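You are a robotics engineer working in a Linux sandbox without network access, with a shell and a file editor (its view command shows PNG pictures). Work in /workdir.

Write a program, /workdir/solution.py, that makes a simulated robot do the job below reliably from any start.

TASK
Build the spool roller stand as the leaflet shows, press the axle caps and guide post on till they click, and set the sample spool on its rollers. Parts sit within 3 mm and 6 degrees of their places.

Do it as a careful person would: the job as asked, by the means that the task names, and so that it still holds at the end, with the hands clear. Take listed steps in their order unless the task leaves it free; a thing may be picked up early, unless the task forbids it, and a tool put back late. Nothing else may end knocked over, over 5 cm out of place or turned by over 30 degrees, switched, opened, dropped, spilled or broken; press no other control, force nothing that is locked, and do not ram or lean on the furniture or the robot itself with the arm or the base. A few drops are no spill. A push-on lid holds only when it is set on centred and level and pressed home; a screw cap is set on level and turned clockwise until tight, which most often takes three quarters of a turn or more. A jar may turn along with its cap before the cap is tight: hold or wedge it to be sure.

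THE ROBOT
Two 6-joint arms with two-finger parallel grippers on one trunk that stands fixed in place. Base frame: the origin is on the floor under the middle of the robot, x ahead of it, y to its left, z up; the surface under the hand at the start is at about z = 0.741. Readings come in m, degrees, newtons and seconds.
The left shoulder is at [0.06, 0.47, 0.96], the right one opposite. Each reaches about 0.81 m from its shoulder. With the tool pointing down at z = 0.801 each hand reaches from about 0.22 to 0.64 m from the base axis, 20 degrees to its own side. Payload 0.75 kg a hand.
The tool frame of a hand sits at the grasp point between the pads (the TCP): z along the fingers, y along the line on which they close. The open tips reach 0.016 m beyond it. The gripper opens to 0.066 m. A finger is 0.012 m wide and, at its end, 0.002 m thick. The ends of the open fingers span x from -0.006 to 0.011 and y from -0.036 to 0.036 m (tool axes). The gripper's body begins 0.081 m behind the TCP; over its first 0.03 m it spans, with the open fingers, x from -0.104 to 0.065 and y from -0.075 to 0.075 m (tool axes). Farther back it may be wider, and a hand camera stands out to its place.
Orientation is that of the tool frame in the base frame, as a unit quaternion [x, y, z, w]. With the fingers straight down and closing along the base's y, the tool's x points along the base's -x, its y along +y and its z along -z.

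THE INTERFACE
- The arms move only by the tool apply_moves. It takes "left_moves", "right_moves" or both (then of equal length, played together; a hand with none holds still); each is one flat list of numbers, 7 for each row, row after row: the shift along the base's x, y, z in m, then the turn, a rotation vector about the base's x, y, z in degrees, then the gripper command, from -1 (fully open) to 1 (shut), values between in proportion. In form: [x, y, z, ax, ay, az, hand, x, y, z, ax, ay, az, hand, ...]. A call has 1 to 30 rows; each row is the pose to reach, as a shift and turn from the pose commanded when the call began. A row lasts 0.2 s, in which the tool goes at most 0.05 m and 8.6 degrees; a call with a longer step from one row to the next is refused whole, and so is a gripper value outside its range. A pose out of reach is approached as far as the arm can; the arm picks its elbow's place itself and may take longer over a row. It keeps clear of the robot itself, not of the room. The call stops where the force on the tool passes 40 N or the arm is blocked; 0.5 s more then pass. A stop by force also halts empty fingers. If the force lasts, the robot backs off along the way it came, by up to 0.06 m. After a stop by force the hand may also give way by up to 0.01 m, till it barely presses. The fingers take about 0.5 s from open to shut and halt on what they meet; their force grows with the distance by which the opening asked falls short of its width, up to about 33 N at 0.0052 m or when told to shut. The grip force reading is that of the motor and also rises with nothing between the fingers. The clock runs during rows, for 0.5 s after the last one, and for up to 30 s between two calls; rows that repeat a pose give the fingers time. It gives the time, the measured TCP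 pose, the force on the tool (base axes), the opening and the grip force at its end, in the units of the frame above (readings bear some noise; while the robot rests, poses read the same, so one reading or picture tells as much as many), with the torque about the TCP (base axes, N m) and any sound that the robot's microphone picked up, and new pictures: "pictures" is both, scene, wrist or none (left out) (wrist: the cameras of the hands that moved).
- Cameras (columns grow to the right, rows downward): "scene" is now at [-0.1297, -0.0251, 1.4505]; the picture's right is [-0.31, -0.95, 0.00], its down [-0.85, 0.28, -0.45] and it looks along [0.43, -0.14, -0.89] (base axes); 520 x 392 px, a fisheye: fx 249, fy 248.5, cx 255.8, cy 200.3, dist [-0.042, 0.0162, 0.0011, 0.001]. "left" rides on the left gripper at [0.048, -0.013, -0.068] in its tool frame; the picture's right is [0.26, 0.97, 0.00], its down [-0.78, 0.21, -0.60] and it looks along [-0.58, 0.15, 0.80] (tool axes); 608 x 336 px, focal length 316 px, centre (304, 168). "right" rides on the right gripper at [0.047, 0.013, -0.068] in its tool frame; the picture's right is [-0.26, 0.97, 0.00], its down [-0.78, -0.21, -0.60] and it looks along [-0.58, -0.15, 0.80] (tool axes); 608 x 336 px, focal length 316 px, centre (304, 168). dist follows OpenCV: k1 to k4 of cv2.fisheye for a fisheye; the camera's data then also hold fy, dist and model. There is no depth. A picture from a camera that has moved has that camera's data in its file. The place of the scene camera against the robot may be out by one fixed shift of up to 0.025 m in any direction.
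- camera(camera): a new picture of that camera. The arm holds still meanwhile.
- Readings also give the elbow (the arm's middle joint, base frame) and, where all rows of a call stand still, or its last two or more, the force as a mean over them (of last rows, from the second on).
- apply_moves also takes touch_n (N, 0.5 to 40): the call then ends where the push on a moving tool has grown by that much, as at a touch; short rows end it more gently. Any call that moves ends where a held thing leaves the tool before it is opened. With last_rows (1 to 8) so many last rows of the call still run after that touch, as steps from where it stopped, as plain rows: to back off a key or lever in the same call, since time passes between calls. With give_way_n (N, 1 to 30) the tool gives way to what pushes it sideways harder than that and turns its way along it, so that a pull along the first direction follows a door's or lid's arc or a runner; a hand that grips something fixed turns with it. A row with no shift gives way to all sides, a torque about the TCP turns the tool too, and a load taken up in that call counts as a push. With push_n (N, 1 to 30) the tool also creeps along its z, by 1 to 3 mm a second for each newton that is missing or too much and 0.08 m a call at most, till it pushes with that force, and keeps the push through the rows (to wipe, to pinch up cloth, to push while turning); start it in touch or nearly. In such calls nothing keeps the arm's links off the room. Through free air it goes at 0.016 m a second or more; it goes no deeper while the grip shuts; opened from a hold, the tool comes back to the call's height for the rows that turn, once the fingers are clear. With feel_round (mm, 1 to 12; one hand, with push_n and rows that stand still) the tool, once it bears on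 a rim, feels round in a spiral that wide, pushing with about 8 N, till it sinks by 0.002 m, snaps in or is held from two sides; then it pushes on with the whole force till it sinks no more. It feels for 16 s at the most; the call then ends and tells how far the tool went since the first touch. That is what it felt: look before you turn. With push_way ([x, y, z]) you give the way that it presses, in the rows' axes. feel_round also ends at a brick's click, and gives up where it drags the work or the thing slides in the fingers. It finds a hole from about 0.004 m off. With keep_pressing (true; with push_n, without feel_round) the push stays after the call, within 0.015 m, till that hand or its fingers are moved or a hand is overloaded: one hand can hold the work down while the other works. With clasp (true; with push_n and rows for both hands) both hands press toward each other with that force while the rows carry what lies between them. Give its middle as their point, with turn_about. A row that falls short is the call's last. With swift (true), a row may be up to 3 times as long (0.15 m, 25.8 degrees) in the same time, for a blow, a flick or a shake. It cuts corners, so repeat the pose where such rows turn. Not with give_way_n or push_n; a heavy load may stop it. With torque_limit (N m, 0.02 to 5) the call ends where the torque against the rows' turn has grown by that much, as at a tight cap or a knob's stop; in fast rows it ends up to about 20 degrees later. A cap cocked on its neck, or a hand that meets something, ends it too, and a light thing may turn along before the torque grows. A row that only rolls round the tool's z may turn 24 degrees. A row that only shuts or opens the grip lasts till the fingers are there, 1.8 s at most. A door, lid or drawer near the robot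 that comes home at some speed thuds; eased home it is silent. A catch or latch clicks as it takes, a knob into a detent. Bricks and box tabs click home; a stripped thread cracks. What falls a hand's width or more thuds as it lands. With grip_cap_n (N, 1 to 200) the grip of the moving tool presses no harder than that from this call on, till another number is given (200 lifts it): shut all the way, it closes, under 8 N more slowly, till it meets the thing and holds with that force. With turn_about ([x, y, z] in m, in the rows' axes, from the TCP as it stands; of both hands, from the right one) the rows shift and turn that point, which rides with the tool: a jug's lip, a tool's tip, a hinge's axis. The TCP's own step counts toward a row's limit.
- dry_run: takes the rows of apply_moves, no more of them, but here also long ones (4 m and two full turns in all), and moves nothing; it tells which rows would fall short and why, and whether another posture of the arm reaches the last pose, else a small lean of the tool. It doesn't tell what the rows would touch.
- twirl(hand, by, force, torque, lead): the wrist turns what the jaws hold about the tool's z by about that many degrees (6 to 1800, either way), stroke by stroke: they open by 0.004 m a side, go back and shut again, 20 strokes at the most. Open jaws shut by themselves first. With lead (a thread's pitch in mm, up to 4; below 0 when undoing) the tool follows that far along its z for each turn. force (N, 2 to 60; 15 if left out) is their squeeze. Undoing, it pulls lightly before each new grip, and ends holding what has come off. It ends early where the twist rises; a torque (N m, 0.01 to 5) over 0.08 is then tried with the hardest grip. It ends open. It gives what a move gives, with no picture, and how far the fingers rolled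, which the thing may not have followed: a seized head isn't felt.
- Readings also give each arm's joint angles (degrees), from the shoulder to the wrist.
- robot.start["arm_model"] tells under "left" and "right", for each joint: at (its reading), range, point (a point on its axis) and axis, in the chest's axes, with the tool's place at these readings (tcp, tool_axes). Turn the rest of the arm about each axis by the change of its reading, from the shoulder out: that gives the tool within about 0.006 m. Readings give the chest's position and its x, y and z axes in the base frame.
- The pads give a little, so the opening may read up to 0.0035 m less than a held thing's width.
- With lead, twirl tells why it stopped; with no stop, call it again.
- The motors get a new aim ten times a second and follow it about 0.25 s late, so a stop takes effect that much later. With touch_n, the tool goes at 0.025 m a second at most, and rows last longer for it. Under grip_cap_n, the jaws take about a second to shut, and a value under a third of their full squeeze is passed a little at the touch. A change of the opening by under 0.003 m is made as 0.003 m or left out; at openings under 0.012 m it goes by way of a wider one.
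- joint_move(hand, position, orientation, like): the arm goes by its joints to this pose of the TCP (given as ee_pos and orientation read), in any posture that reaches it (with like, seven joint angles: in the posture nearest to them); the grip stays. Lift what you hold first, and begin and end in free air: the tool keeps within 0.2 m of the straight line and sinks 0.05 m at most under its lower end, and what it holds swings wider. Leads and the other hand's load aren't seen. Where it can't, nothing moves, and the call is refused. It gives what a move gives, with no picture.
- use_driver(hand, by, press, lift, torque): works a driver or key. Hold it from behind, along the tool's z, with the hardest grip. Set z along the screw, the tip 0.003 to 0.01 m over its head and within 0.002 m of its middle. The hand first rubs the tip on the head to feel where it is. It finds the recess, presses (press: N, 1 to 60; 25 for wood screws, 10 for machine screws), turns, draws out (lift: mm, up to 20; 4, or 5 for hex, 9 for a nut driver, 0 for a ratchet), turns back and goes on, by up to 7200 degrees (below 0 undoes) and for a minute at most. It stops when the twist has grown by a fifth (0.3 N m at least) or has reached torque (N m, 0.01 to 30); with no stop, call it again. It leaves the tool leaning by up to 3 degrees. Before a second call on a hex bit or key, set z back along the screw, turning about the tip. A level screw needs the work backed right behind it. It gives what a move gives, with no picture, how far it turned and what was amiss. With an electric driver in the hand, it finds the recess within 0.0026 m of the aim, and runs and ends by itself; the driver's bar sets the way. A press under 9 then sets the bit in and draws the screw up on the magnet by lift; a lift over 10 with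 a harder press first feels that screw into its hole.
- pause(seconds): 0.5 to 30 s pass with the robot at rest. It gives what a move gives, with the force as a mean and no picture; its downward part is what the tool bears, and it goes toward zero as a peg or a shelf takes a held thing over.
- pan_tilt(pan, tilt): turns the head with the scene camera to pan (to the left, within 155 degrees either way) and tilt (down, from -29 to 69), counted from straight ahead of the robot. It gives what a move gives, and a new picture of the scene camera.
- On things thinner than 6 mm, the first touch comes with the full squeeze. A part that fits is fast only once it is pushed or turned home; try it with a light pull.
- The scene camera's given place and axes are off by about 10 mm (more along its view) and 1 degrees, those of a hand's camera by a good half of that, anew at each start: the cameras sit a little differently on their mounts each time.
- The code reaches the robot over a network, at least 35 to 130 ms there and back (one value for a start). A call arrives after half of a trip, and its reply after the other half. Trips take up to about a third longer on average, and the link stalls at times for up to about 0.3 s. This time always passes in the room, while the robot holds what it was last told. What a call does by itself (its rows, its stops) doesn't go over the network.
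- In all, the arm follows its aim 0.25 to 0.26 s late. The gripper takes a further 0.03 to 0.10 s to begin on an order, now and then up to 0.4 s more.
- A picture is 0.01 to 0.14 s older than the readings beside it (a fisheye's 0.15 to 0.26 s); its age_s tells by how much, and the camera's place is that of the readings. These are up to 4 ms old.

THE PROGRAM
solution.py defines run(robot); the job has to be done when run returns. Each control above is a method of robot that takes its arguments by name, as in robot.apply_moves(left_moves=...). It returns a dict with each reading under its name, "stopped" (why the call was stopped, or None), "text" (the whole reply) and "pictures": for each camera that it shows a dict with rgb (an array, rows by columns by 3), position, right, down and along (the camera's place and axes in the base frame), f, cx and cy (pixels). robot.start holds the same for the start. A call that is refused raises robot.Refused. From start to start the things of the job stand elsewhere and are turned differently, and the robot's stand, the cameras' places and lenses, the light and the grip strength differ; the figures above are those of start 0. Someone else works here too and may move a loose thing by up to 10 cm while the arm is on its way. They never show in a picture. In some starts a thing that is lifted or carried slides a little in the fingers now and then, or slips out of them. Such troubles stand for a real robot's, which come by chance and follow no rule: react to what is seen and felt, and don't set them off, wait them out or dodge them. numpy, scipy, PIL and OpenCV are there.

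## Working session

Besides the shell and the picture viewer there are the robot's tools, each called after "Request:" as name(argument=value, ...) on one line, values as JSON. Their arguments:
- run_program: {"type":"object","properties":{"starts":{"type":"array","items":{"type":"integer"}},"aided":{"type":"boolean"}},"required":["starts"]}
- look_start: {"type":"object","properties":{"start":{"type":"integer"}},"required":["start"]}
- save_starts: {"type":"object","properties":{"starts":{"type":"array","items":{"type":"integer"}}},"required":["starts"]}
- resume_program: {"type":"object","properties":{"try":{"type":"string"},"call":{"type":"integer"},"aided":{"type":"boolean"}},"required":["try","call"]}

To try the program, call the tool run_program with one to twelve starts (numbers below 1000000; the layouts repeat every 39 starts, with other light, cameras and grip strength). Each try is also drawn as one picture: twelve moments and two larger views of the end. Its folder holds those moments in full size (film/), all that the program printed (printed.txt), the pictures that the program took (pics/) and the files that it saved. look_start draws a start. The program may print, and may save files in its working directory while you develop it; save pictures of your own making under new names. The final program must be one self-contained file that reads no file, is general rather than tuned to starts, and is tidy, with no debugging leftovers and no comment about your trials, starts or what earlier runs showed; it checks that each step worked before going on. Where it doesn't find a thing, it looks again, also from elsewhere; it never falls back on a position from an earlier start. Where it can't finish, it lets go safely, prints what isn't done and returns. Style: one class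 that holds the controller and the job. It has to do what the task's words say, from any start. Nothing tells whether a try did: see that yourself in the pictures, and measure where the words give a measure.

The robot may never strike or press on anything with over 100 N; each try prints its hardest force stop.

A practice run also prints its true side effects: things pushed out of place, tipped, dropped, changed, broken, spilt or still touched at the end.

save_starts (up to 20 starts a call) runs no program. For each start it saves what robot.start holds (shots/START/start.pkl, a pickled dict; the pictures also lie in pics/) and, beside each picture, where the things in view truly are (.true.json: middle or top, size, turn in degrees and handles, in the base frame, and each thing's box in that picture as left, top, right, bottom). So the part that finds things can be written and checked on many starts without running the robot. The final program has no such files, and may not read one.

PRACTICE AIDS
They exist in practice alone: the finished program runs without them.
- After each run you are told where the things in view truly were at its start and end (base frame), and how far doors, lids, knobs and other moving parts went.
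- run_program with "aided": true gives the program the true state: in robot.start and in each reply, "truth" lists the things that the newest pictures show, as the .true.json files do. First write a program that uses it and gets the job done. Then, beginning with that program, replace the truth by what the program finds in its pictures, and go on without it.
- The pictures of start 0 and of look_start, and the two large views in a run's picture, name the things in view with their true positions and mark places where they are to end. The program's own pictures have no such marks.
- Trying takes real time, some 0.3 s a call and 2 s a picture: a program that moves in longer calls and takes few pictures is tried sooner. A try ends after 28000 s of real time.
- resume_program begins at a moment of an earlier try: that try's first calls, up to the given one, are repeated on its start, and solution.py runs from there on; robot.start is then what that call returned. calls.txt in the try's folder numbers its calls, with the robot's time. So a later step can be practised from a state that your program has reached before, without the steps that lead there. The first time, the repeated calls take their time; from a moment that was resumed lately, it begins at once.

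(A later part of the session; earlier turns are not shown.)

```bash
cd /workdir && cat > /tmp/s2.py <<'E'
exec(open('/workdir/tools/replay.py').read())
import re
for tag in '106_start292','106_start289','104_start245','106_start305','106_start299':
    ev=open(f'/workdir/runs/{tag}/ev.txt').read().split('\n'); L=load(tag)
    j=[l for l in ev if 'insp spool' in l][-1]; i=int(re.search(r'fit (\d+)',j).group(1)); lo=int(j.split()[0]); rel=[int(l.split()[0]) for l in ev if '> release' in l][-1]
    F=L['fits'][i]; B=F['things'][0][1]; h=F['views'][0][1]; G=inv(F['hands'][h][0])@F['pose']; S=inv(B@STEPS[11].seat)
    print(tag,h,'release at',rel,'tool axes y,z in base',(S@F['hands'][h][0])[:3,1:3].T.round(1).tolist())
    for d in L['drv']:
        if lo<d[0]<=rel+7:
            A,C=[S@forward(h,q)@G for q in (d[4],d[5])]
            print('  ',d[0],(A[:3,3]/MM).round(1),(C[:3,3]/MM).round(1),(C[1:3,0]/DEG).round(1),round(d[11]*1000,1))
E
python3 /tmp/s2.py
```

```text
106_start292 right release at 1642 tool axes y,z in base [[-1.0, -0.0, 0.0], [-0.0, 0.6, -0.8]]
   1625 [ 0. -0. 16.] [-2.3  0.5 17.1] [ 0.3 -0.7] 44.7
   1626 [ 0. -0. 16.] [ 1.  -0.5 14.2] [0.3 0.2] 44.7
   1627 [ 0. -0. 16.] [ 0.2  0.2 14.8] [ 0.1 -0.2] 44.7
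   1628 [ 0. -0. 12.] [-0.1  0.5 13.5] [-0.1 -0.3] 44.7
   1629 [ 0. -0. 12.] [ 1.1 -0.3 11.2] [-0.3 -0. ] 44.7
   1630 [ 0. -0. 12.] [-1.4  0.7 12.1] [ 0.3 -0.4] 44.7
   1631 [ 0. -0. 12.] [-1.3  0.9 12.2] [ 0.1 -0.4] 44.7
   1632 [ 0. -0. 12.] [ 0.4 -0.9 10.8] [0.2 0.1] 44.7
   1633 [ 0. -0. 12.] [ 1.2 -0.9 10.9] [0.  0.2] 44.7
   1634 [ 0. -0. 12.] [ 1.2 -0.9 10.9] [0.  0.2] 44.7
   1635 [ 0. -0. 12.] [ 1.1 -0.9 10.9] [0.  0.2] 44.7
   1636 [ 0. -0. 12.] [-0.7  0.6 11.8] [-0.1 -0.4] 44.7
   1638 [-0.   0.   7.3] [ 1.1 -0.4  6.9] [-0.2  0.2] 44.7
   1639 [-0.   0.   4.5] [ 0.  -0.4  4. ] [0.  0.2] 44.7
   1640 [-0.  -0.   1.8] [-1.   2.4  5.3] [-0.2 -0.3] 44.7
   1641 [-2.2 -0.   1.7] [-2.1 -0.7  0.1] [-0.1  0. ] 44.7
   1642 [-2.2 -0.  -1. ] [-2.8 -0.9 -0.1] [ 0.1 -0.1] 44.7
   1645 [-2.6 -9.9 11.8] [-4.1 -9.5 14.4] [ 0.1 -0.2] 53.8
   1646 [ -2.5 -18.9  23.7] [ -3.4 -18.9  25. ] [ 0.1 -0.3] 53.8
   1647 [ -2.3 -28.   35.7] [ -3.7 -28.6  36.3] [ 0.1 -0.4] 53.8
   1648 [ 439.7 -220.3  143.4] [ 440.8 -220.5  143.3] [-15.7   1. ] 53.8
106_start289 right release at 1818 tool axes y,z in base [[-1.0, -0.0, 0.0], [-0.0, 0.6, -0.8]]
   1802 [ 0. -0. 16.] [-0.4  0.7 17.1] [ 0.1 -0.3] 44.9
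   1803 [ 0. -0. 16.] [-0.1 -1.6 14.6] [-0.  -0.1] 44.9
   1804 [ 0. -0. 16.] [-1.8 -0.9 15. ] [ 0.4 -0.4] 44.9
   1805 [ 0. -0. 16.] [-1.4  0.2 15.4] [ 0.3 -0.3] 44.9
   1806 [-0.7  0.1 13.7] [-0.5  0.6 15.2] [ 0.  -0.3] 44.9
   1807 [ 0. -0. 12.] [ 0.8 -0.5  9.9] [-0.2  0.1] 44.9
   1808 [ 0. -0. 12.] [ 0.6 -0.4 10. ] [-0.1  0.1] 44.9
   1809 [-0.  0. 12.] [-0.1 -0.2 10.9] [ 0.1 -0. ] 44.9
   1810 [ 0. -0. 12.] [-0.1 -0.2 10.9] [ 0.1 -0. ] 44.9
   1811 [ 0. -0. 12.] [-0.1 -0.2 10.9] [ 0.1 -0. ] 44.9
   1812 [ 0. -0. 12.] [-0.4 -0.1 11.5] [ 0.1 -0.1] 44.9
   1814 [-0.  -0.   7.3] [-3.   0.7 12.1] [ 0.1 -0.8] 44.9
   1815 [-2.2 -0.   7.2] [-2.5  0.4  8.2] [ 0.2 -0.5] 44.9
   1816 [-2.2 -0.   4.5] [-1.7 -0.6  3.3] [0.2 0. ] 44.9
   1817 [-2.2 -0.   1.7] [-1.8  1.1  2.7] [ 0.1 -0. ] 44.9
   1818 [-2.2 -0.  -1. ] [-2.2  0.9  0.9] [-0.  -0.2] 44.9
   1821 [-2.1 -8.9 12.2] [ -2.9 -10.1  13.5] [-0.1  0. ] 53.8
   1823 [ -2.5 -18.   24.1] [ -4.1 -18.1  26.7] [ 0.2 -0.3] 53.8
   1824 [ -2.4 -27.3  35.9] [ -3.9 -28.5  37.8] [-0.  -0.8] 53.8
   1825 [  1.3 -31.6  62. ] [  1.4 -30.8  62.1] [-0.3 -1.1] 53.8
104_start245 right release at 2015 tool axes y,z in base [[-1.0, 0.0, 0.0], [-0.0, -0.4, -0.9]]
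   2004 [-0.  0. 16.] [ 0.7  0.3 13.1] [0.2 0.3] 44.8
   2005 [-0.  0. 16.] [ 0.2  0.3 13.6] [-0.   0.1] 44.8
   2006 [ 0.  0. 16.] [-0.6  0.4 15.5] [-0.  -0.1] 44.8
   2007 [-0.3  0.2 13.7] [-0.8 -0.2 15.5] [-0.1 -0.2] 44.8
   2008 [-0.  0. 12.] [-0.2  1.  11.4] [0.1 0.1] 44.8
   2009 [-0.  0. 12.] [ 0.9  0.9 11.1] [0.2 0.3] 44.8
   2010 [-0.  0. 12.] [ 0.3 -0.4 11.7] [0.1 0.2] 44.8
   2012 [-0.   0.   7.3] [0.  0.6 7.2] [0.2 0.2] 44.8
   2013 [-0.  -0.   4.5] [ 0.  -0.5  4.9] [0.3 0. ] 44.8
   2014 [-0.   0.   1.8] [0.5 0.9 1.2] [0.1 0.1] 44.8
   2015 [-0.  0. -1.] [-1.5  1.   0.1] [-0.1 -0.2] 44.8
   2018 [-0.7  4.2 15. ] [-0.7  5.3 16.2] [-0.1 -0.2] 53.8
   2019 [-0.5 10.1 28.8] [-0.2 10.2 30.1] [ 0.1 -0.3] 53.8
   2020 [-0.4 16.  42.6] [-0.4 16.1 43.6] [-0.3 -0. ] 53.8
   2022 [415.5 342.4 149.4] [414.8 342.4 150.4] [36.8  0.6] 66.1
106_start305 right release at 2117 tool axes y,z in base [[-1.0, 0.0, 0.0], [-0.0, 0.7, -0.7]]
   2107 [-0. -0. 16.] [-0.6 -0.9 17. ] [-0.2 -0.1] 44.8
   2108 [-0. -0. 16.] [-1.7 -0.9 16.9] [-0.  -0.3] 44.8
   2109 [-0. -0. 16.] [ 0.2 -0.9 13.8] [-0.   0.4] 44.8
   2110 [-0. -0. 16.] [-1.4  0.2 14. ] [0.2 0. ] 44.8
   2111 [-0. -0. 16.] [-0.9  0.1 16. ] [-0.  -0.1] 44.8
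   2112 [-0.5  0.  14. ] [-0.6 -0.9 13.4] [-0.2 -0.1] 44.8
   2113 [-0. -0. 12.] [-0.2 -0.2 11.5] [-0.1  0.1] 44.8
   2114 [-0.  -0.   7.2] [-0.2 -0.1  7.1] [-0.3  0.2] 44.8
   2115 [0.  0.  4.5] [-0.5 -0.4  3.4] [0.1 0.1] 44.8
   2116 [-0.  -0.   1.7] [-0.5 -0.   2.4] [-0.  -0.1] 44.8
   2117 [-0.  0. -1.] [-2.3 -0.2  1.4] [ 0.2 -0.4] 44.8
   2120 [ -0.9 -10.7  10.4] [ -1.4 -11.6  12.6] [-0.1 -0.3] 53.6
   2122 [ -0.7 -21.5  20.7] [ -2.5 -21.7  24.3] [ 0.  -0.4] 53.6
   2123 [ -0.8 -32.4  31.1] [ -2.1 -32.   33.4] [-0.3 -0.4] 53.6
   2124 [  4.9 -35.6  65.1] [  5.5 -35.9  65.1] [-0.5 -0.3] 53.6
106_start299 right release at 1986 tool axes y,z in base [[-1.0, 0.0, 0.0], [-0.0, 0.3, -1.0]]
   1974 [ 0. -0. 16.] [-0.4 -0.6 16.4] [ 0.2 -0.1] 44.7
   1975 [-0.2 -0.3 14.2] [-2.   1.1 16.3] [ 0.4 -0.4] 44.7
   1976 [-0.  0. 12.] [-0.8  0.7 13.8] [-0.  -0.1] 44.7
   1977 [-0.  0. 12.] [-0.4 -0.1 10.1] [0.1 0.1] 44.7
   1978 [-0.  0. 12.] [ 0.2 -1.2 10.1] [-0.   0.2] 44.7
   1979 [-0.  0. 12.] [-0.5 -0.3 10.2] [0. 0.] 44.7
   1980 [-0.  0. 12.] [-0.3  0.6 11.7] [0.1 0. ] 44.7
   1982 [-0.   0.   7.3] [-1.5  0.7  9.4] [-0.2 -0.2] 44.7
   1984 [0.  0.  4.5] [-0.2  0.1  3.9] [ 0.  -0.1] 44.7
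   1985 [-0.   0.   1.8] [-0.4  0.1  1.2] [ 0.1 -0. ] 44.7
   1986 [-0.  0. -1.] [0.1 0.1 0.3] [-0.4  0. ] 44.7
   1989 [-0.  -3.2 15. ] [ 1.  -4.2 14.8] [-0.5  0. ] 53.7
   1990 [ 0.  -7.1 29.5] [-0.1 -6.8 30.3] [-0.5 -0. ] 53.7
   1991 [ -0.2 -10.6  44.1] [ -0.3 -10.7  44.4] [-0.1 -0.2] 53.7
   1993 [ 857.2 -393.6  185. ] [ 856.5 -393.   183.8] [-1.2 27.4] 65.7
```

```bash
cd /workdir && python3 - <<'E'
exec(open('tools/ed.py').read())
sub("""        as the base would slide away rather than raise the hand.
""","""        as the base would slide away rather than raise the hand. The spool has play, so it is centred last.
""")
sub("""        self.offer(arm, step, seat)
        for out in np.linspace(step.depth, step.short - MM, 5)[1:]:
            aside = next((T for T in asides if self.advance(arm, step, T @ seat, out, free=False)), None)
            if aside is None:
                self.advance(arm, step, seat, step.depth + RUN_UP, stride=4 * MM, free=False)
                return False
            seat = aside @ seat
            if step.kind is CAP:
                self.advance(arm, step, at(z=2) @ seat, out, free=False)
""","""        self.offer(arm, step, seat)
        aim = seat
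        for out in np.linspace(step.depth, step.short - MM, 5)[1:]:
            aside = next((T for T in asides if self.advance(arm, step, T @ aim, out, free=False)), None)
            if aside is None:
                self.advance(arm, step, aim, step.depth + RUN_UP, stride=4 * MM, free=False)
                return False
            aim = aside @ aim
            if step.kind is CAP:
                self.advance(arm, step, at(z=2) @ aim, out, free=False)
        if step.kind is SPOOL:
            self.advance(arm, step, seat, 1.5 * MM, within=0.8 * MM)
""")
sub("play, lean = (4, 2) if step.kind is SPOOL","play, lean = (1.9, 2) if step.kind is SPOOL")
sub("except (RuntimeError, self.robot.Refused) as error:","except (RuntimeError, ValueError, self.robot.Refused) as error:")
sub("""ways=[1])] + tilts((0, 0, -5), Y, 22, -2.5, ways=[1]))""","""ways=[1])]
    + tilts((0, 0, -5), Y, 22, -2.5, ways=[1]))""")
sub("""    here, onward, beside = project(view, apply(T, [points, points + shape.spacing * shape.runs[index], points + pixel]))[0]
""","""    along = shape.spacing * shape.runs[index]
    here, onward, beside = project(view, apply(T, [points, points + along, points + pixel]))[0]
""")
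sub("""                edges = visible_edges(view, shape, T @ offset, [*others, *placed(group[:number] + group[number + 1:], T)])
""","""                rest = placed(group[:number] + group[number + 1:], T)
                edges = visible_edges(view, shape, T @ offset, [*others, *rest])
""")
sub("""            and all(is_clear(side, U, grip.opening, bodies + [(shape, T)], station.table) for U in (tool, tool @ BACK_OFF))
""","""            and all(is_clear(side, U, grip.opening, bodies + [(shape, T)], station.table)
                    for U in (tool, tool @ BACK_OFF))
""")
sub("""                fits = [self.match(thing, [closer], sighting.pose, ON_TABLE), *self.sightings(thing, closer, rests=rests)]
""","""                fits = [self.match(thing, [closer], sighting.pose, ON_TABLE),
                        *self.sightings(thing, closer, rests=rests)]
""")
sub("""            self.parts.append(next(thing for thing in self.things if thing.kind is step.kind and thing not in self.parts))
""","""            self.parts.append(next(part for part in self.things if part.kind is step.kind and part not in self.parts))
""")
sub("""        if thing.lost or not self.recheck(thing, [self.view_of(thing.pose[:3, 3], 0.13 + thing.kind.shape.radius)], ON_TABLE):
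""","""        away = 0.13 + thing.kind.shape.radius
        if thing.lost or not self.recheck(thing, [self.view_of(thing.pose[:3, 3], away)], ON_TABLE):
""")
sub("""        return [T for T in free_spots(thing.kind, self.outline, self.bodies(thing), self.table, 0.02, turns(Z, 12) @ rest)
                if not any(collide(shape, U, thing.kind.shape, T, 12 * MM) for shape, U in keep_out)]
""","""        spots = free_spots(thing.kind, self.outline, self.bodies(thing), self.table, 0.02, turns(Z, 12) @ rest)
        return [T for T in spots if not any(collide(shape, U, thing.kind.shape, T, 12 * MM) for shape, U in keep_out)]
""")
E
awk 'length>120{print FILENAME":"FNR}' src/*.py; cat > /tmp/s3.py <<'E'
exec(open('/workdir/tools/replay.py').read())
for d in sorted(glob.glob('/workdir/runs/10[46]_start*')):
    tag=d.split('/')[-1]; ev=open(d+'/ev.txt').read()
    if 'seat 11' not in ev: continue
    L=load(tag); lo=L['states'][10][0]; R={}
    for c in L['calls'][lo:]:
        if c[0]=='camera':
            tr=c[2]['truth']; tr=tr['things'] if isinstance(tr,dict) else tr; bs=[x for x in tr if x['name']=='roller stand base']
            if not bs: continue
            B=pose(bs[0]['centre'],Z*bs[0]['yaw']*DEG)
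            for x in tr:
                p=apply(inv(B),x['centre'])/MM
                if x['name'] in ('steel axle','black axle cap','blue bearing','flanged roller'): R[x['name'].split()[-1][0],p[1]>20,p[0]>20]=p
    print(tag[9:],*[f"{n}:"+','.join(f'{p[0]:.1f}' for k,p in sorted(R.items()) if k[0]==n) for n in 'ac'],'z',*[f"{n}:"+','.join(f'{p[2]:.0f}' for k,p in sorted(R.items()) if k[0]==n) for n in 'acbr'],[l.split('seat')[1][3:9] for n in '67' for l in [x for x in ev.split('\n') if 'seat '+n in x][-1:]])
E
python3 /tmp/s3.py
```

```text
234 a:1.8,1.6 c:-51.8,-51.9 z a:12,11 c:12,11 b:12,12,12,12 r:11,11 ['[-0.1 ', '[0.  0']
236 a:1.0,1.8 c:-51.7,-51.0 z a:12,12 c:12,12 b:12,12,12,12 r:11,11 ['[-0.2 ', '[-0.2 ']
240 a:1.8,1.0 c:-50.6,-52.0 z a:12,12 c:11,12 b:12,12,12,12 r:11,11 ['[0.1 0', '[-0.1 ']
245 a:0.8,0.7 c:-51.7,-51.8 z a:11,11 c:11,11 b:11,11,11,11 r:10,11 ['[0.2 0', '[ 0.  ']
246 a:1.5,1.5 c:-51.4,-51.8 z a:11,11 c:11,11 b:11,11,11,11 r:11,10 ['[ 0.  ', '[-0.  ']
248 a:1.7,2.5 c:-51.5,-50.8 z a:11,11 c:11,11 b:11,11,12,11 r:11,11 ['[0.1 1', '[0.1 0']
289 a:1.0,1.0 c:-51.0,-51.0 z a:11,11 c:11,11 b:11,12,12,11 r:11,11 ['[ 0.  ', '[ 0.1 ']
290 a:1.7,1.5 c:-51.4,-51.6 z a:11,11 c:10,11 b:11,11,11,11 r:10,10 ['[-0.2 ', '[ 0.  ']
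291 a:1.2,0.8 c:-51.6,-52.0 z a:11,11 c:11,11 b:12,12,11,11 r:11,11 ['[-0.1 ', '[-0.1 ']
292 a:1.8,1.5 c:-51.0,-51.4 z a:11,11 c:11,11 b:11,11,11,11 r:10,10 ['[-0.1 ', '[ 0.  ']
297 a:2.4,2.5 c:-50.1,-49.9 z a:11,11 c:11,11 b:11,11,11,11 r:10,10 ['[0.9 0', '[1.5 0']
298 a:0.8,2.6 c:-52.2,-50.4 z a:11,11 c:11,11 b:11,11,11,11 r:10,10 ['[1.2 0', '[0.1 0']
299 a:1.6,0.6 c:-51.8,-51.8 z a:11,11 c:11,11 b:11,12,11,11 r:11,11 ['[ 0.2 ', '[ 0.2 ']
301 a:1.5,1.6 c:-51.8,-50.8 z a:12,12 c:12,12 b:12,12,12,12 r:11,11 ['[0.2 0', '[-0.2 ']
305 a:1.7,0.9 c:-51.3,-51.1 z a:12,11 c:12,11 b:12,12,12,12 r:11,11 ['[ 0.1 ', '[ 0.1 ']
306 a:1.4,0.8 c:-51.7,-52.3 z a:11,11 c:11,11 b:11,11,11,11 r:11,11 ['[-0.  ', '[ 0.  ']
307 a:0.9,2.2 c:-51.5,-50.2 z a:12,12 c:11,12 b:12,12,12,12 r:11,11 ['[0.4 1', '[0.2 0']
```

```bash
cd /workdir && ./build.sh final && cp solution.py /tmp/final_v1.py && wc -l solution.py && grep -n -i "dbg\|open(\|pickle\|truth\|print(" solution.py; python3 - <<'E'
import ast,re,builtins
src=open('/workdir/solution.py').read(); t=ast.parse(src)
defs=[n.name for n in ast.walk(t) if isinstance(n,(ast.FunctionDef,ast.ClassDef))]+[x.id for n in t.body if isinstance(n,ast.Assign) for x in ast.walk(n) if isinstance(x,ast.Name) and isinstance(x.ctx,ast.Store)]+[a.asname or a.name for n in t.body if isinstance(n,(ast.Import,ast.ImportFrom)) for a in n.names]
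print('unused',[d for d in set(defs) if len(re.findall(r'\b'+d+r'\b',src))<2])
G=set(defs)|set(dir(builtins))
for f in ast.walk(t):
    if isinstance(f,ast.FunctionDef):
        st={x.id for x in ast.walk(f) if isinstance(x,ast.Name) and isinstance(x.ctx,ast.Store)}|{a.arg for x in ast.walk(f) if isinstance(x,ast.arguments) for a in x.args+[y for y in (x.vararg,x.kwarg) if y]}
        ld={x.id for x in ast.walk(f) if isinstance(x,ast.Name) and isinstance(x.ctx,ast.Load)}
        if ld-st-G or st-ld-{'_','self'}: print(f.name,'undefined',ld-st-G,'unused',st-ld-{'_','self'})
E
tail -5 solution.py
```

```text
2104 solution.py
2096:            print('Not mounted:', ', '.join(step.kind.name for step in STEPS[self.done:]), '-', error)
2100:            print('Not clear: the hands -', error)
unused ['__init__']
choose_grip undefined {'limit'} unused set()
seat_station undefined set() unused {'costs'}
step_station undefined set() unused {'costs'}
persist undefined {'error'} unused set()
build undefined {'error'} unused set()
place undefined {'self', 'step', 'helper', 'home'} unused set()
            print('Not clear: the hands -', error)


def run(robot):
    Builder(robot).build()
```

Request:
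run_program(starts=[347,348,349,350,351,352,353,354,355,356,357,358])

```text
start 347: the program ran to its end; ended at 2605 s after 1865 calls; force stops 1, the hardest at 40 N; side effects: none; picture: runs/107_start347/film.png
truly, at the start (base frame, m): roller stand base middle [0.461, 0.028, 0.752], turned 153.0 degrees; blue bearing middle [0.463, 0.286, 0.759], turned -161.0 degrees; blue bearing middle [0.486, 0.218, 0.759], turned -161.0 degrees; flanged roller middle [0.541, 0.275, 0.761], turned -161.0 degrees; flanged roller middle [0.607, 0.297, 0.761], turned -161.0 degrees; steel axle middle [0.395, -0.2, 0.757], turned -4.0 degrees; steel axle middle [0.448, -0.202, 0.757], turned -4.0 degrees; small sample spool middle [0.557, -0.204, 0.813], turned -2.0 degrees; filament guide post middle [0.295, -0.091, 0.773], turned -118.0 degrees; bearing rack middle [0.513, 0.265, 0.75], turned -71.0 degrees; axle rack middle [0.503, -0.201, 0.749], turned -92.0 degrees; roller stand leaflet middle [0.804, 0.155, 0.872], turned -88.0 degrees; planet gear middle [0.523, -0.355, 0.752], turned -82.0 degrees
truly, at the end (base frame, m): roller stand base middle [0.358, -0.017, 0.752], turned -127.0 degrees; blue bearing middle [0.428, -0.024, 0.763], turned -15.0 degrees; blue bearing middle [0.363, 0.023, 0.763], turned 111.0 degrees; flanged roller middle [0.407, -0.052, 0.762], turned -36.0 degrees; flanged roller middle [0.342, -0.006, 0.762], turned -37.0 degrees; steel axle middle [0.405, -0.054, 0.763], turned -37.0 degrees; steel axle middle [0.342, -0.006, 0.763], turned -36.0 degrees; small sample spool middle [0.375, -0.028, 0.834], turned 143.0 degrees; black axle cap middle [0.373, 0.036, 0.763], turned 143.0 degrees; black axle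 cap middle [0.437, -0.012, 0.763], turned 144.0 degrees; filament guide post middle [0.304, 0.023, 0.779], turned -127.0 degrees; ring gear middle [0.423, -0.462, 0.751], turned -89.0 degrees; red bearing middle [0.326, -0.573, 0.743], turned -89.0 degrees; planet gear middle [0.523, -0.355, 0.752], turned -82.0 degrees; planet gear middle [0.549, -0.43, 0.752], turned -89.0 degrees; bearing rack middle [0.511, 0.265, 0.75], turned -71.0 degrees

start 348: the program ran to its end; ended at 2987 s after 2139 calls; force stops 0; side effects: none; picture: runs/107_start348/film.png
truly, at the start (base frame, m): roller stand base middle [0.473, -0.095, 0.752], turned -178.0 degrees; blue bearing middle [0.34, 0.141, 0.76], turned -164.0 degrees; blue bearing middle [0.36, 0.071, 0.76], turned -164.0 degrees; blue bearing middle [0.403, 0.158, 0.76], turned -164.0 degrees; blue bearing middle [0.423, 0.089, 0.76], turned -164.0 degrees; flanged roller middle [0.48, 0.143, 0.762], turned -164.0 degrees; flanged roller middle [0.547, 0.162, 0.762], turned -164.0 degrees; steel axle middle [0.283, -0.331, 0.758], turned -2.0 degrees; steel axle middle [0.336, -0.331, 0.758], turned -2.0 degrees; small sample spool middle [0.444, -0.328, 0.814], turned 0.0 degrees; filament guide post middle [0.276, -0.167, 0.773], turned -68.0 degrees; axle rack middle [0.391, -0.328, 0.749], turned -90.0 degrees; bearing rack middle [0.451, 0.135, 0.75], turned -74.0 degrees; planet gear middle [0.479, -0.491, 0.752], turned -83.0 degrees; planet gear middle [0.559, -0.507, 0.752], turned -76.0 degrees; planet gear middle [0.504, -0.567, 0.752], turned -90.0 degrees
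truly, at the end (base frame, m): roller stand base middle [0.299, -0.041, 0.752], turned -149.0 degrees; blue bearing middle [0.299, -0.111, 0.764], turned -62.0 degrees; blue bearing middle [0.259, -0.042, 0.764], turned -81.0 degrees; flanged roller middle [0.329, -0.093, 0.763], turned -59.0 degrees; flanged roller middle [0.289, -0.024, 0.763], turned -63.0 degrees; steel axle middle [0.329, -0.093, 0.764], turned 121.0 degrees; steel axle middle [0.288, -0.024, 0.764], turned -59.0 degrees; small sample spool middle [0.31, -0.058, 0.834], turned 121.0 degrees; filament guide post middle [0.265, 0.017, 0.779], turned -150.0 degrees; axle rack middle [0.391, -0.328, 0.749], turned -90.0 degrees; blue t-shirt middle [0.453, 0.539, 0.762], its own corners (two of the hem, then the upper outer ends) [[0.403, 0.516, 0.743], [0.457, 0.545, 0.742], [0.485, 0.477, 0.741], [0.41, 0.654, 0.741]], the middle of its top edge [0.499, 0.573, 0.742], 22% lying open; planet gear middle [0.479, -0.491, 0.752], turned -83.0 degrees; ring gear middle [0.377, -0.596, 0.752], turned -90.0 degrees; planet gear middle [0.504, -0.567, 0.752], turned -90.0 degrees; planet gear middle [0.559, -0.507, 0.752], turned -76.0 degrees; red bearing middle [0.278, -0.705, 0.743], turned -90.0 degrees

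start 349: the program ran to its end; ended at 3437 s after 2301 calls; force stops 5, the hardest at 40 N; side effects: none; picture: runs/107_start349/film.png
truly, at the start (base frame, m): roller stand base middle [0.45, 0.011, 0.746], turned -141.0 degrees; blue bearing middle [0.355, 0.287, 0.753], turned 177.0 degrees; blue bearing middle [0.42, 0.284, 0.753], turned 177.0 degrees; blue bearing middle [0.416, 0.212, 0.753], turned 177.0 degrees; flanged roller middle [0.488, 0.244, 0.755], turned 177.0 degrees; flanged roller middle [0.558, 0.241, 0.755], turned 177.0 degrees; steel axle middle [0.321, -0.216, 0.751], turned 3.0 degrees; steel axle middle [0.373, -0.211, 0.751], turned 3.0 degrees; small sample spool middle [0.481, -0.198, 0.807], turned 5.0 degrees; filament guide post middle [0.299, 0.009, 0.767], turned -115.0 degrees; bearing rack middle [0.458, 0.246, 0.744], turned -93.0 degrees; axle rack middle [0.428, -0.203, 0.743], turned -85.0 degrees; planet gear middle [0.448, -0.39, 0.746], turned -88.0 degrees; roller stand leaflet middle [0.742, 0.116, 0.866], turned -82.0 degrees
truly, at the end (base frame, m): roller stand base middle [0.34, 0.0, 0.746], turned -114.0 degrees; blue bearing middle [0.409, 0.009, 0.757], turned -9.0 degrees; blue bearing middle [0.336, 0.041, 0.757], turned 0.0 degrees; flanged roller middle [0.394, -0.024, 0.756], turned -24.0 degrees; flanged roller middle [0.321, 0.008, 0.757], turned 163.0 degrees; steel axle middle [0.394, -0.025, 0.757], turned -24.0 degrees; steel axle middle [0.321, 0.007, 0.757], turned -22.0 degrees; small sample spool middle [0.359, -0.007, 0.828], turned -24.0 degrees; black axle cap middle [0.342, 0.055, 0.757], turned 146.0 degrees; black axle cap middle [0.415, 0.023, 0.757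], turned 155.0 degrees; filament guide post middle [0.278, 0.027, 0.773], turned -114.0 degrees; ring gear middle [0.338, -0.486, 0.745], turned -95.0 degrees; planet gear middle [0.448, -0.39, 0.746], turned -88.0 degrees; planet gear middle [0.466, -0.467, 0.746], turned -95.0 degrees; planet gear middle [0.526, -0.412, 0.746], turned -81.0 degrees; planet carrier middle [0.493, -0.567, 0.743], turned -65.0 degrees

start 350: the program ran to its end; ended at 2518 s after 1829 calls; force stops 2, the hardest at 40 N; side effects: none; picture: runs/107_start350/film.png
truly, at the start (base frame, m): roller stand base middle [0.475, 0.009, 0.753], turned 49.0 degrees; blue bearing middle [0.381, 0.258, 0.76], turned -155.0 degrees; blue bearing middle [0.412, 0.193, 0.76], turned -155.0 degrees; blue bearing middle [0.439, 0.286, 0.76], turned -155.0 degrees; blue bearing middle [0.47, 0.221, 0.76], turned -155.0 degrees; flanged roller middle [0.518, 0.284, 0.762], turned -155.0 degrees; flanged roller middle [0.581, 0.314, 0.762], turned -155.0 degrees; steel axle middle [0.411, -0.207, 0.758], turned -1.0 degrees; steel axle middle [0.464, -0.206, 0.758], turned -1.0 degrees; small sample spool middle [0.572, -0.202, 0.814], turned 0.0 degrees; filament guide post middle [0.308, -0.092, 0.774], turned -111.0 degrees; bearing rack middle [0.491, 0.271, 0.751], turned -65.0 degrees; axle rack middle [0.519, -0.203, 0.749], turned -90.0 degrees; planet gear middle [0.536, -0.368, 0.753], turned -80.0 degrees; ring gear middle [0.441, -0.478, 0.752], turned -87.0 degrees
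truly, at the end (base frame, m): roller stand base middle [0.394, 0.055, 0.753], turned -76.0 degrees; blue bearing middle [0.461, 0.035, 0.764], turned -6.0 degrees; blue bearing middle [0.383, 0.016, 0.764], turned -5.0 degrees; flanged roller middle [0.452, 0.071, 0.763], turned -165.0 degrees; flanged roller middle [0.374, 0.051, 0.763], turned 8.0 degrees; steel axle middle [0.452, 0.069, 0.764], turned 15.0 degrees; steel axle middle [0.375, 0.049, 0.764], turned 14.0 degrees; small sample spool middle [0.413, 0.06, 0.834], turned 14.0 degrees; black axle cap middle [0.439, 0.12, 0.764], turned 157.0 degrees; filament guide post middle [0.329, 0.039, 0.78], turned -75.0 degrees; ring gear middle [0.441, -0.478, 0.752], turned -87.0 degrees; red bearing middle [0.348, -0.594, 0.744], turned -87.0 degrees; bearing rack middle [0.491, 0.27, 0.751], turned -64.0 degrees; planet gear middle [0.536, -0.368, 0.753], turned -80.0 degrees; planet gear middle [0.565, -0.442, 0.753], turned -87.0 degrees; blue t-shirt middle [0.448, 0.658, 0.762], its own corners (two of the hem, then the upper outer ends) [[0.399, 0.633, 0.743], [0.452, 0.665, 0.742], [0.484, 0.599, 0.741], [0.398, 0.771, 0.742]], the middle of its top edge [0.492, 0.696, 0.742], 22% lying open

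start 351: the program ran to its end; ended at 3228 s after 2121 calls; force stops 0; side effects: none; picture: runs/107_start351/film.png
truly, at the start (base frame, m): roller stand base middle [0.49, -0.024, 0.752], turned 17.0 degrees; blue bearing middle [0.387, 0.23, 0.76], turned -175.0 degrees; blue bearing middle [0.394, 0.158, 0.76], turned -175.0 degrees; blue bearing middle [0.452, 0.236, 0.76], turned -175.0 degrees; blue bearing middle [0.458, 0.164, 0.76], turned -175.0 degrees; flanged roller middle [0.525, 0.207, 0.762], turned -175.0 degrees; flanged roller middle [0.594, 0.213, 0.762], turned -175.0 degrees; steel axle middle [0.35, -0.217, 0.758], turned -3.0 degrees; steel axle middle [0.403, -0.218, 0.758], turned -3.0 degrees; small sample spool middle [0.511, -0.218, 0.814], turned -2.0 degrees; black axle cap middle [0.423, 0.355, 0.749], turned 75.0 degrees; filament guide post middle [0.327, 0.022, 0.773], turned -114.0 degrees; bearing rack middle [0.495, 0.204, 0.75], turned -85.0 degrees; axle rack middle [0.458, -0.217, 0.749], turned -92.0 degrees; planet gear middle [0.514, -0.374, 0.752], turned -84.0 degrees
truly, at the end (base frame, m): roller stand base middle [0.342, -0.059, 0.752], turned -103.0 degrees; blue bearing middle [0.393, -0.107, 0.764], turned -18.0 degrees; blue bearing middle [0.33, -0.02, 0.764], turned 144.0 degrees; blue bearing middle [0.315, -0.089, 0.764], turned -22.0 degrees; flanged roller middle [0.401, -0.073, 0.763], turned -13.0 degrees; flanged roller middle [0.322, -0.056, 0.763], turned 168.0 degrees; steel axle middle [0.4, -0.073, 0.764], turned -13.0 degrees; steel axle middle [0.322, -0.056, 0.764], turned 163.0 degrees; small sample spool middle [0.361, -0.064, 0.834], turned 169.0 degrees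; black axle cap middle [0.334, -0.005, 0.764], turned -11.0 degrees; filament guide post middle [0.277, -0.045, 0.78], turned -103.0 degrees; ring gear middle [0.411, -0.477, 0.752], turned -91.0 degrees; red bearing middle [0.31, -0.585, 0.743], turned -91.0 degrees; planet gear middle [0.514, -0.374, 0.752], turned -84.0 degrees; planet gear middle [0.538, -0.449, 0.752], turned -91.0 degrees; axle rack middle [0.462, -0.215, 0.749], turned -92.0 degrees

start 352: the program ran to its end; ended at 2664 s after 1861 calls; force stops 0; side effects: none; picture: runs/107_start352/film.png
truly, at the start (base frame, m): roller stand base middle [0.412, 0.032, 0.758], turned -45.0 degrees; blue bearing middle [0.446, 0.337, 0.766], turned 154.0 degrees; blue bearing middle [0.415, 0.272, 0.766], turned 154.0 degrees; blue bearing middle [0.505, 0.308, 0.766], turned 154.0 degrees; blue bearing middle [0.473, 0.244, 0.766], turned 154.0 degrees; flanged roller middle [0.552, 0.245, 0.768], turned 154.0 degrees; flanged roller middle [0.614, 0.214, 0.768], turned 154.0 degrees; steel axle middle [0.378, -0.191, 0.764], turned -10.0 degrees; steel axle middle [0.43, -0.199, 0.764], turned -10.0 degrees; small sample spool middle [0.537, -0.212, 0.82], turned -9.0 degrees; black axle cap middle [0.345, 0.327, 0.754], turned 60.0 degrees; filament guide post middle [0.288, -0.079, 0.779], turned -101.0 degrees; bearing rack middle [0.525, 0.258, 0.756], turned -116.0 degrees; axle rack middle [0.485, -0.204, 0.755], turned -99.0 degrees
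truly, at the end (base frame, m): roller stand base middle [0.39, -0.009, 0.758], turned -113.0 degrees; blue bearing middle [0.431, -0.065, 0.769], turned -33.0 degrees; blue bearing middle [0.358, -0.034, 0.77], turned -29.0 degrees; flanged roller middle [0.446, -0.031, 0.769], turned -23.0 degrees; flanged roller middle [0.371, -0.001, 0.769], turned -23.0 degrees; steel axle middle [0.445, -0.033, 0.769], turned -23.0 degrees; steel axle middle [0.371, -0.002, 0.769], turned 157.0 degrees; small sample spool middle [0.408, -0.017, 0.84], turned -23.0 degrees; black axle cap middle [0.391, 0.047, 0.769], turned -21.0 degrees; filament guide post middle [0.328, 0.017, 0.785], turned -113.0 degrees; ring gear middle [0.408, -0.461, 0.758], turned -94.0 degrees; red bearing middle [0.302, -0.563, 0.749], turned -94.0 degrees; planet gear middle [0.517, -0.363, 0.758], turned -87.0 degrees; planet gear middle [0.537, -0.44, 0.758], turned -94.0 degrees; bearing rack middle [0.522, 0.26, 0.756], turned -116.0 degrees; planet carrier middle [0.564, -0.54, 0.755], turned -64.0 degrees

start 353: the program ran to its end; ended at 3652 s after 2528 calls; force stops 3, the hardest at 40 N; side effects: none; picture: runs/107_start353/film.png
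truly, at the start (base frame, m): roller stand base middle [0.331, -0.004, 0.755], turned -2.0 degrees; blue bearing middle [0.404, 0.276, 0.762], turned 158.0 degrees; blue bearing middle [0.377, 0.209, 0.762], turned 158.0 degrees; blue bearing middle [0.465, 0.252, 0.762], turned 158.0 degrees; blue bearing middle [0.438, 0.185, 0.762], turned 158.0 degrees; flanged roller middle [0.516, 0.192, 0.764], turned 158.0 degrees; flanged roller middle [0.581, 0.166, 0.764], turned 158.0 degrees; steel axle middle [0.394, -0.247, 0.76], turned 9.0 degrees; steel axle middle [0.446, -0.237, 0.76], turned 9.0 degrees; small sample spool middle [0.552, -0.214, 0.816], turned 11.0 degrees; filament guide post middle [0.311, -0.147, 0.776], turned -55.0 degrees; bearing rack middle [0.488, 0.203, 0.753], turned -112.0 degrees; axle rack middle [0.5, -0.224, 0.752], turned -79.0 degrees; planet gear middle [0.486, -0.399, 0.755], turned -86.0 degrees
truly, at the end (base frame, m): roller stand base middle [0.359, 0.017, 0.755], turned -146.0 degrees; blue bearing middle [0.422, -0.013, 0.766], turned -60.0 degrees; blue bearing middle [0.377, 0.053, 0.766], turned -49.0 degrees; flanged roller middle [0.393, -0.033, 0.766], turned 124.0 degrees; flanged roller middle [0.348, 0.034, 0.766], turned -56.0 degrees; steel axle middle [0.391, -0.034, 0.766], turned 124.0 degrees; small sample spool middle [0.371, 0.001, 0.837], turned 124.0 degrees; black axle cap middle [0.434, -0.004, 0.766], turned 124.0 degrees; filament guide post middle [0.321, 0.072, 0.782], turned -146.0 degrees; ring gear middle [0.379, -0.499, 0.754], turned -93.0 degrees; planet gear middle [0.486, -0.399, 0.755], turned -86.0 degrees; planet gear middle [0.507, -0.475, 0.755], turned -93.0 degrees; red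 bearing middle [0.276, -0.604, 0.746], turned -93.0 degrees; planet gear middle [0.565, -0.417, 0.755], turned -79.0 degrees; planet carrier middle [0.537, -0.574, 0.752], turned -63.0 degrees; blue t-shirt middle [0.499, 0.632, 0.764], its own corners (two of the hem, then the upper outer ends) [[0.448, 0.611, 0.745], [0.504, 0.638, 0.744], [0.529, 0.569, 0.743], [0.461, 0.749, 0.744]], the middle of its top edge [0.546, 0.665, 0.744], 22% lying open

start 354: the program ran to its end; ended at 3464 s after 2543 calls; force stops 31, the hardest at 40 N; side effects: none; picture: runs/107_start354/film.png
truly, at the start (base frame, m): roller stand base middle [0.458, -0.034, 0.759], turned 111.0 degrees; blue bearing middle [0.41, 0.224, 0.767], turned -174.0 degrees; blue bearing middle [0.418, 0.153, 0.767], turned -174.0 degrees; blue bearing middle [0.475, 0.231, 0.767], turned -174.0 degrees; blue bearing middle [0.483, 0.16, 0.767], turned -174.0 degrees; flanged roller middle [0.548, 0.203, 0.769], turned -174.0 degrees; flanged roller middle [0.618, 0.211, 0.769], turned -174.0 degrees; steel axle middle [0.422, -0.235, 0.765], turned -14.0 degrees; steel axle middle [0.474, -0.246, 0.765], turned -14.0 degrees; small sample spool middle [0.581, -0.266, 0.821], turned -12.0 degrees; black axle cap middle [0.393, 0.078, 0.755], turned 119.0 degrees; filament guide post middle [0.309, -0.135, 0.78], turned -121.0 degrees; axle rack middle [0.529, -0.255, 0.756], turned -102.0 degrees; bearing rack middle [0.518, 0.2, 0.757], turned -84.0 degrees; planet gear middle [0.518, -0.446, 0.759], turned -84.0 degrees; planet gear middle [0.597, -0.462, 0.759], turned -77.0 degrees
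truly, at the end (base frame, m): roller stand base middle [0.348, 0.02, 0.759], turned -131.0 degrees; blue bearing middle [0.417, 0.008, 0.771], turned -34.0 degrees; blue bearing middle [0.356, 0.06, 0.771], turned -28.0 degrees; flanged roller middle [0.393, -0.02, 0.77], turned -41.0 degrees; flanged roller middle [0.332, 0.033, 0.77], turned -44.0 degrees; steel axle middle [0.393, -0.02, 0.77], turned 140.0 degrees; steel axle middle [0.332, 0.032, 0.77], turned -40.0 degrees; small sample spool middle [0.364, 0.007, 0.841], turned 140.0 degrees; black axle cap middle [0.366, 0.072, 0.77], turned -38.0 degrees; black axle cap middle [0.427, 0.02, 0.77], turned 139.0 degrees; filament guide post middle [0.297, 0.064, 0.786], turned -130.0 degrees; ring gear middle [0.414, -0.549, 0.759], turned -91.0 degrees; planet gear middle [0.518, -0.446, 0.759], turned -84.0 degrees; blue t-shirt middle [0.503, 0.584, 0.768], its own corners (two of the hem, then the upper outer ends) [[0.452, 0.562, 0.75], [0.507, 0.59, 0.748], [0.534, 0.522, 0.748], [0.461, 0.7, 0.748]], the middle of its top edge [0.549, 0.619, 0.748], 22% lying open; planet gear middle [0.541, -0.521, 0.759], turned -91.0 degrees; red bearing middle [0.314, -0.657, 0.75], turned -91.0 degrees

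start 355: the program ran to its end; ended at 3709 s after 2521 calls; force stops 5, the hardest at 40 N; side effects: none; picture: runs/107_start355/film.png
truly, at the start (base frame, m): roller stand base middle [0.455, 0.067, 0.744], turned 90.0 degrees; blue bearing middle [0.382, 0.264, 0.751], turned 179.0 degrees; blue bearing middle [0.381, 0.192, 0.751], turned 179.0 degrees; blue bearing middle [0.447, 0.263, 0.751], turned 179.0 degrees; blue bearing middle [0.446, 0.191, 0.751], turned 179.0 degrees; flanged roller middle [0.516, 0.226, 0.753], turned 179.0 degrees; flanged roller middle [0.586, 0.224, 0.753], turned 179.0 degrees; steel axle middle [0.438, -0.115, 0.749], turned -15.0 degrees; steel axle middle [0.49, -0.127, 0.749], turned -15.0 degrees; small sample spool middle [0.596, -0.149, 0.805], turned -13.0 degrees; filament guide post middle [0.348, -0.106, 0.765], turned -100.0 degrees; axle rack middle [0.544, -0.137, 0.741], turned -103.0 degrees; bearing rack middle [0.486, 0.226, 0.742], turned -91.0 degrees; planet gear middle [0.566, -0.387, 0.744], turned -80.0 degrees; planet gear middle [0.646, -0.398, 0.744], turned -73.0 degrees; ring gear middle [0.47, -0.498, 0.743], turned -87.0 degrees
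truly, at the end (base frame, m): roller stand base middle [0.352, 0.014, 0.744], turned -142.0 degrees; blue bearing middle [0.361, -0.055, 0.755], turned -59.0 degrees; blue bearing middle [0.312, 0.009, 0.756], turned -65.0 degrees; flanged roller middle [0.389, -0.034, 0.755], turned 128.0 degrees; flanged roller middle [0.339, 0.03, 0.755], turned -53.0 degrees; steel axle middle [0.388, -0.034, 0.755], turned 128.0 degrees; steel axle middle [0.339, 0.029, 0.755], turned -52.0 degrees; small sample spool middle [0.365, -0.001, 0.826], turned 128.0 degrees; black axle cap middle [0.381, 0.061, 0.755], turned -29.0 degrees; filament guide post middle [0.311, 0.067, 0.771], turned -143.0 degrees; ring gear middle [0.47, -0.498, 0.743], turned -87.0 degrees; red bearing middle [0.377, -0.613, 0.735], turned -87.0 degrees; planet gear middle [0.566, -0.387, 0.744], turned -80.0 degrees; bearing rack middle [0.485, 0.227, 0.742], turned -91.0 degrees; blue t-shirt middle [0.478, 0.639, 0.753], its own corners (two of the hem, then the upper outer ends) [[0.43, 0.613, 0.735], [0.482, 0.645, 0.733], [0.514, 0.579, 0.733], [0.429, 0.752, 0.733]], the middle of its top edge [0.522, 0.677, 0.733], 22% lying open; planet gear middle [0.594, -0.461, 0.744], turned -87.0 degrees

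start 356: the program ran to its end; ended at 2551 s after 1915 calls; force stops 0; side effects: none; picture: runs/107_start356/film.png
truly, at the start (base frame, m): roller stand base middle [0.509, 0.058, 0.744], turned -34.0 degrees; blue bearing middle [0.443, 0.272, 0.752], turned -174.0 degrees; blue bearing middle [0.45, 0.2, 0.752], turned -174.0 degrees; blue bearing middle [0.508, 0.278, 0.752], turned -174.0 degrees; blue bearing middle [0.515, 0.207, 0.752], turned -174.0 degrees; flanged roller middle [0.581, 0.25, 0.754], turned -174.0 degrees; flanged roller middle [0.65, 0.257, 0.754], turned -174.0 degrees; steel axle middle [0.509, -0.149, 0.75], turned -4.0 degrees; steel axle middle [0.562, -0.151, 0.75], turned -4.0 degrees; small sample spool middle [0.67, -0.153, 0.806], turned -2.0 degrees; black axle cap middle [0.366, 0.276, 0.74], turned 91.0 degrees; black axle cap middle [0.369, 0.224, 0.74], turned 69.0 degrees; filament guide post middle [0.441, -0.173, 0.765], turned -58.0 degrees; bearing rack middle [0.551, 0.247, 0.742], turned -84.0 degrees
truly, at the end (base frame, m): roller stand base middle [0.416, 0.019, 0.744], turned -77.0 degrees; blue bearing middle [0.482, -0.002, 0.755], turned -7.0 degrees; blue bearing middle [0.388, 0.049, 0.755], turned 35.0 degrees; flanged roller middle [0.475, 0.032, 0.755], turned 13.0 degrees; flanged roller middle [0.397, 0.013, 0.755], turned -167.0 degrees; steel axle middle [0.475, 0.031, 0.755], turned 13.0 degrees; steel axle middle [0.397, 0.013, 0.755], turned 13.0 degrees; small sample spool middle [0.435, 0.022, 0.826], turned -167.0 degrees; black axle cap middle [0.385, 0.064, 0.755], turned 4.0 degrees; filament guide post middle [0.351, 0.004, 0.771], turned -77.0 degrees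; ring gear middle [0.567, -0.489, 0.744], turned -84.0 degrees; red bearing middle [0.481, -0.609, 0.735], turned -84.0 degrees; blue t-shirt middle [0.515, 0.647, 0.753], its own corners (two of the hem, then the upper outer ends) [[0.467, 0.618, 0.735], [0.518, 0.653, 0.733], [0.554, 0.589, 0.733], [0.459, 0.756, 0.733]], the middle of its top edge [0.556, 0.686, 0.733], 22% lying open; bearing rack middle [0.548, 0.248, 0.742], turned -84.0 degrees; planet gear middle [0.657, -0.374, 0.744], turned -77.0 degrees

start 357: the program ran to its end; ended at 2478 s after 1737 calls; force stops 0; side effects: none; picture: runs/107_start357/film.png
truly, at the start (base frame, m): roller stand base middle [0.426, 0.017, 0.755], turned 69.0 degrees; blue bearing middle [0.457, 0.209, 0.763], turned -160.0 degrees; blue bearing middle [0.482, 0.142, 0.763], turned -160.0 degrees; blue bearing middle [0.518, 0.232, 0.763], turned -160.0 degrees; blue bearing middle [0.543, 0.164, 0.763], turned -160.0 degrees; flanged roller middle [0.596, 0.223, 0.765], turned -160.0 degrees; flanged roller middle [0.662, 0.247, 0.765], turned -160.0 degrees; steel axle middle [0.466, -0.205, 0.761], turned -16.0 degrees; steel axle middle [0.517, -0.218, 0.761], turned -16.0 degrees; small sample spool middle [0.623, -0.242, 0.817], turned -14.0 degrees; filament guide post middle [0.394, -0.127, 0.776], turned -72.0 degrees; bearing rack middle [0.568, 0.212, 0.753], turned -70.0 degrees
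truly, at the end (base frame, m): roller stand base middle [0.392, 0.012, 0.755], turned -77.0 degrees; blue bearing middle [0.443, 0.06, 0.767], turned 133.0 degrees; blue bearing middle [0.458, -0.009, 0.766], turned 7.0 degrees; blue bearing middle [0.365, 0.042, 0.766], turned 33.0 degrees; flanged roller middle [0.451, 0.025, 0.766], turned -174.0 degrees; flanged roller middle [0.373, 0.007, 0.766], turned -167.0 degrees; steel axle middle [0.451, 0.024, 0.766], turned 13.0 degrees; steel axle middle [0.373, 0.006, 0.766], turned 13.0 degrees; small sample spool middle [0.411, 0.016, 0.837], turned 11.0 degrees; black axle cap middle [0.361, 0.058, 0.766], turned -169.0 degrees; black axle cap middle [0.439, 0.076, 0.766], turned -166.0 degrees; filament guide post middle [0.327, -0.003, 0.782], turned -78.0 degrees; ring gear middle [0.445, -0.501, 0.755], turned -93.0 degrees; red bearing middle [0.341, -0.606, 0.746], turned -93.0 degrees; planet gear middle [0.552, -0.401, 0.755], turned -86.0 degrees; planet gear middle [0.573, -0.477, 0.755], turned -93.0 degrees

start 358: the program ran to its end; ended at 2810 s after 1952 calls; force stops 0; side effects: none; picture: runs/107_start358/film.png
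truly, at the start (base frame, m): roller stand base middle [0.568, -0.018, 0.755], turned 13.0 degrees; blue bearing middle [0.368, 0.198, 0.762], turned -179.0 degrees; blue bearing middle [0.369, 0.126, 0.762], turned -179.0 degrees; blue bearing middle [0.433, 0.199, 0.762], turned -179.0 degrees; blue bearing middle [0.434, 0.127, 0.762], turned -179.0 degrees; flanged roller middle [0.503, 0.164, 0.764], turned -179.0 degrees; flanged roller middle [0.573, 0.164, 0.764], turned -179.0 degrees; steel axle middle [0.423, -0.268, 0.76], turned -2.0 degrees; steel axle middle [0.476, -0.268, 0.76], turned -2.0 degrees; small sample spool middle [0.585, -0.266, 0.816], turned 0.0 degrees; filament guide post middle [0.34, -0.236, 0.776], turned -113.0 degrees; axle rack middle [0.531, -0.266, 0.752], turned -90.0 degrees; bearing rack middle [0.473, 0.163, 0.753], turned -89.0 degrees; planet gear middle [0.562, -0.442, 0.755], turned -76.0 degrees; planet gear middle [0.643, -0.448, 0.755], turned -69.0 degrees; ring gear middle [0.473, -0.558, 0.754], turned -83.0 degrees
truly, at the end (base frame, m): roller stand base middle [0.322, -0.005, 0.755], turned -116.0 degrees; blue bearing middle [0.392, 0.0, 0.766], turned -15.0 degrees; blue bearing middle [0.32, 0.035, 0.766], turned 146.0 degrees; flanged roller middle [0.376, -0.032, 0.766], turned -27.0 degrees; flanged roller middle [0.304, 0.003, 0.766], turned -33.0 degrees; steel axle middle [0.376, -0.033, 0.766], turned -19.0 degrees; steel axle middle [0.304, 0.003, 0.766], turned -24.0 degrees; small sample spool middle [0.341, -0.013, 0.837], turned 157.0 degrees; black axle cap middle [0.399, 0.015, 0.766], turned 150.0 degrees; black axle cap middle [0.327, 0.05, 0.766], turned 15.0 degrees; filament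 guide post middle [0.262, 0.024, 0.782], turned -116.0 degrees; blue t-shirt middle [0.411, 0.577, 0.764], its own corners (two of the hem, then the upper outer ends) [[0.364, 0.548, 0.746], [0.414, 0.583, 0.744], [0.451, 0.519, 0.744], [0.355, 0.686, 0.744]], the middle of its top edge [0.452, 0.617, 0.744], 22% lying open; ring gear middle [0.473, -0.558, 0.754], turned -83.0 degrees; planet gear middle [0.562, -0.442, 0.755], turned -76.0 degrees; axle rack middle [0.535, -0.264, 0.752], turned -90.0 degrees; red bearing middle [0.388, -0.679, 0.746], turned -83.0 degrees
```

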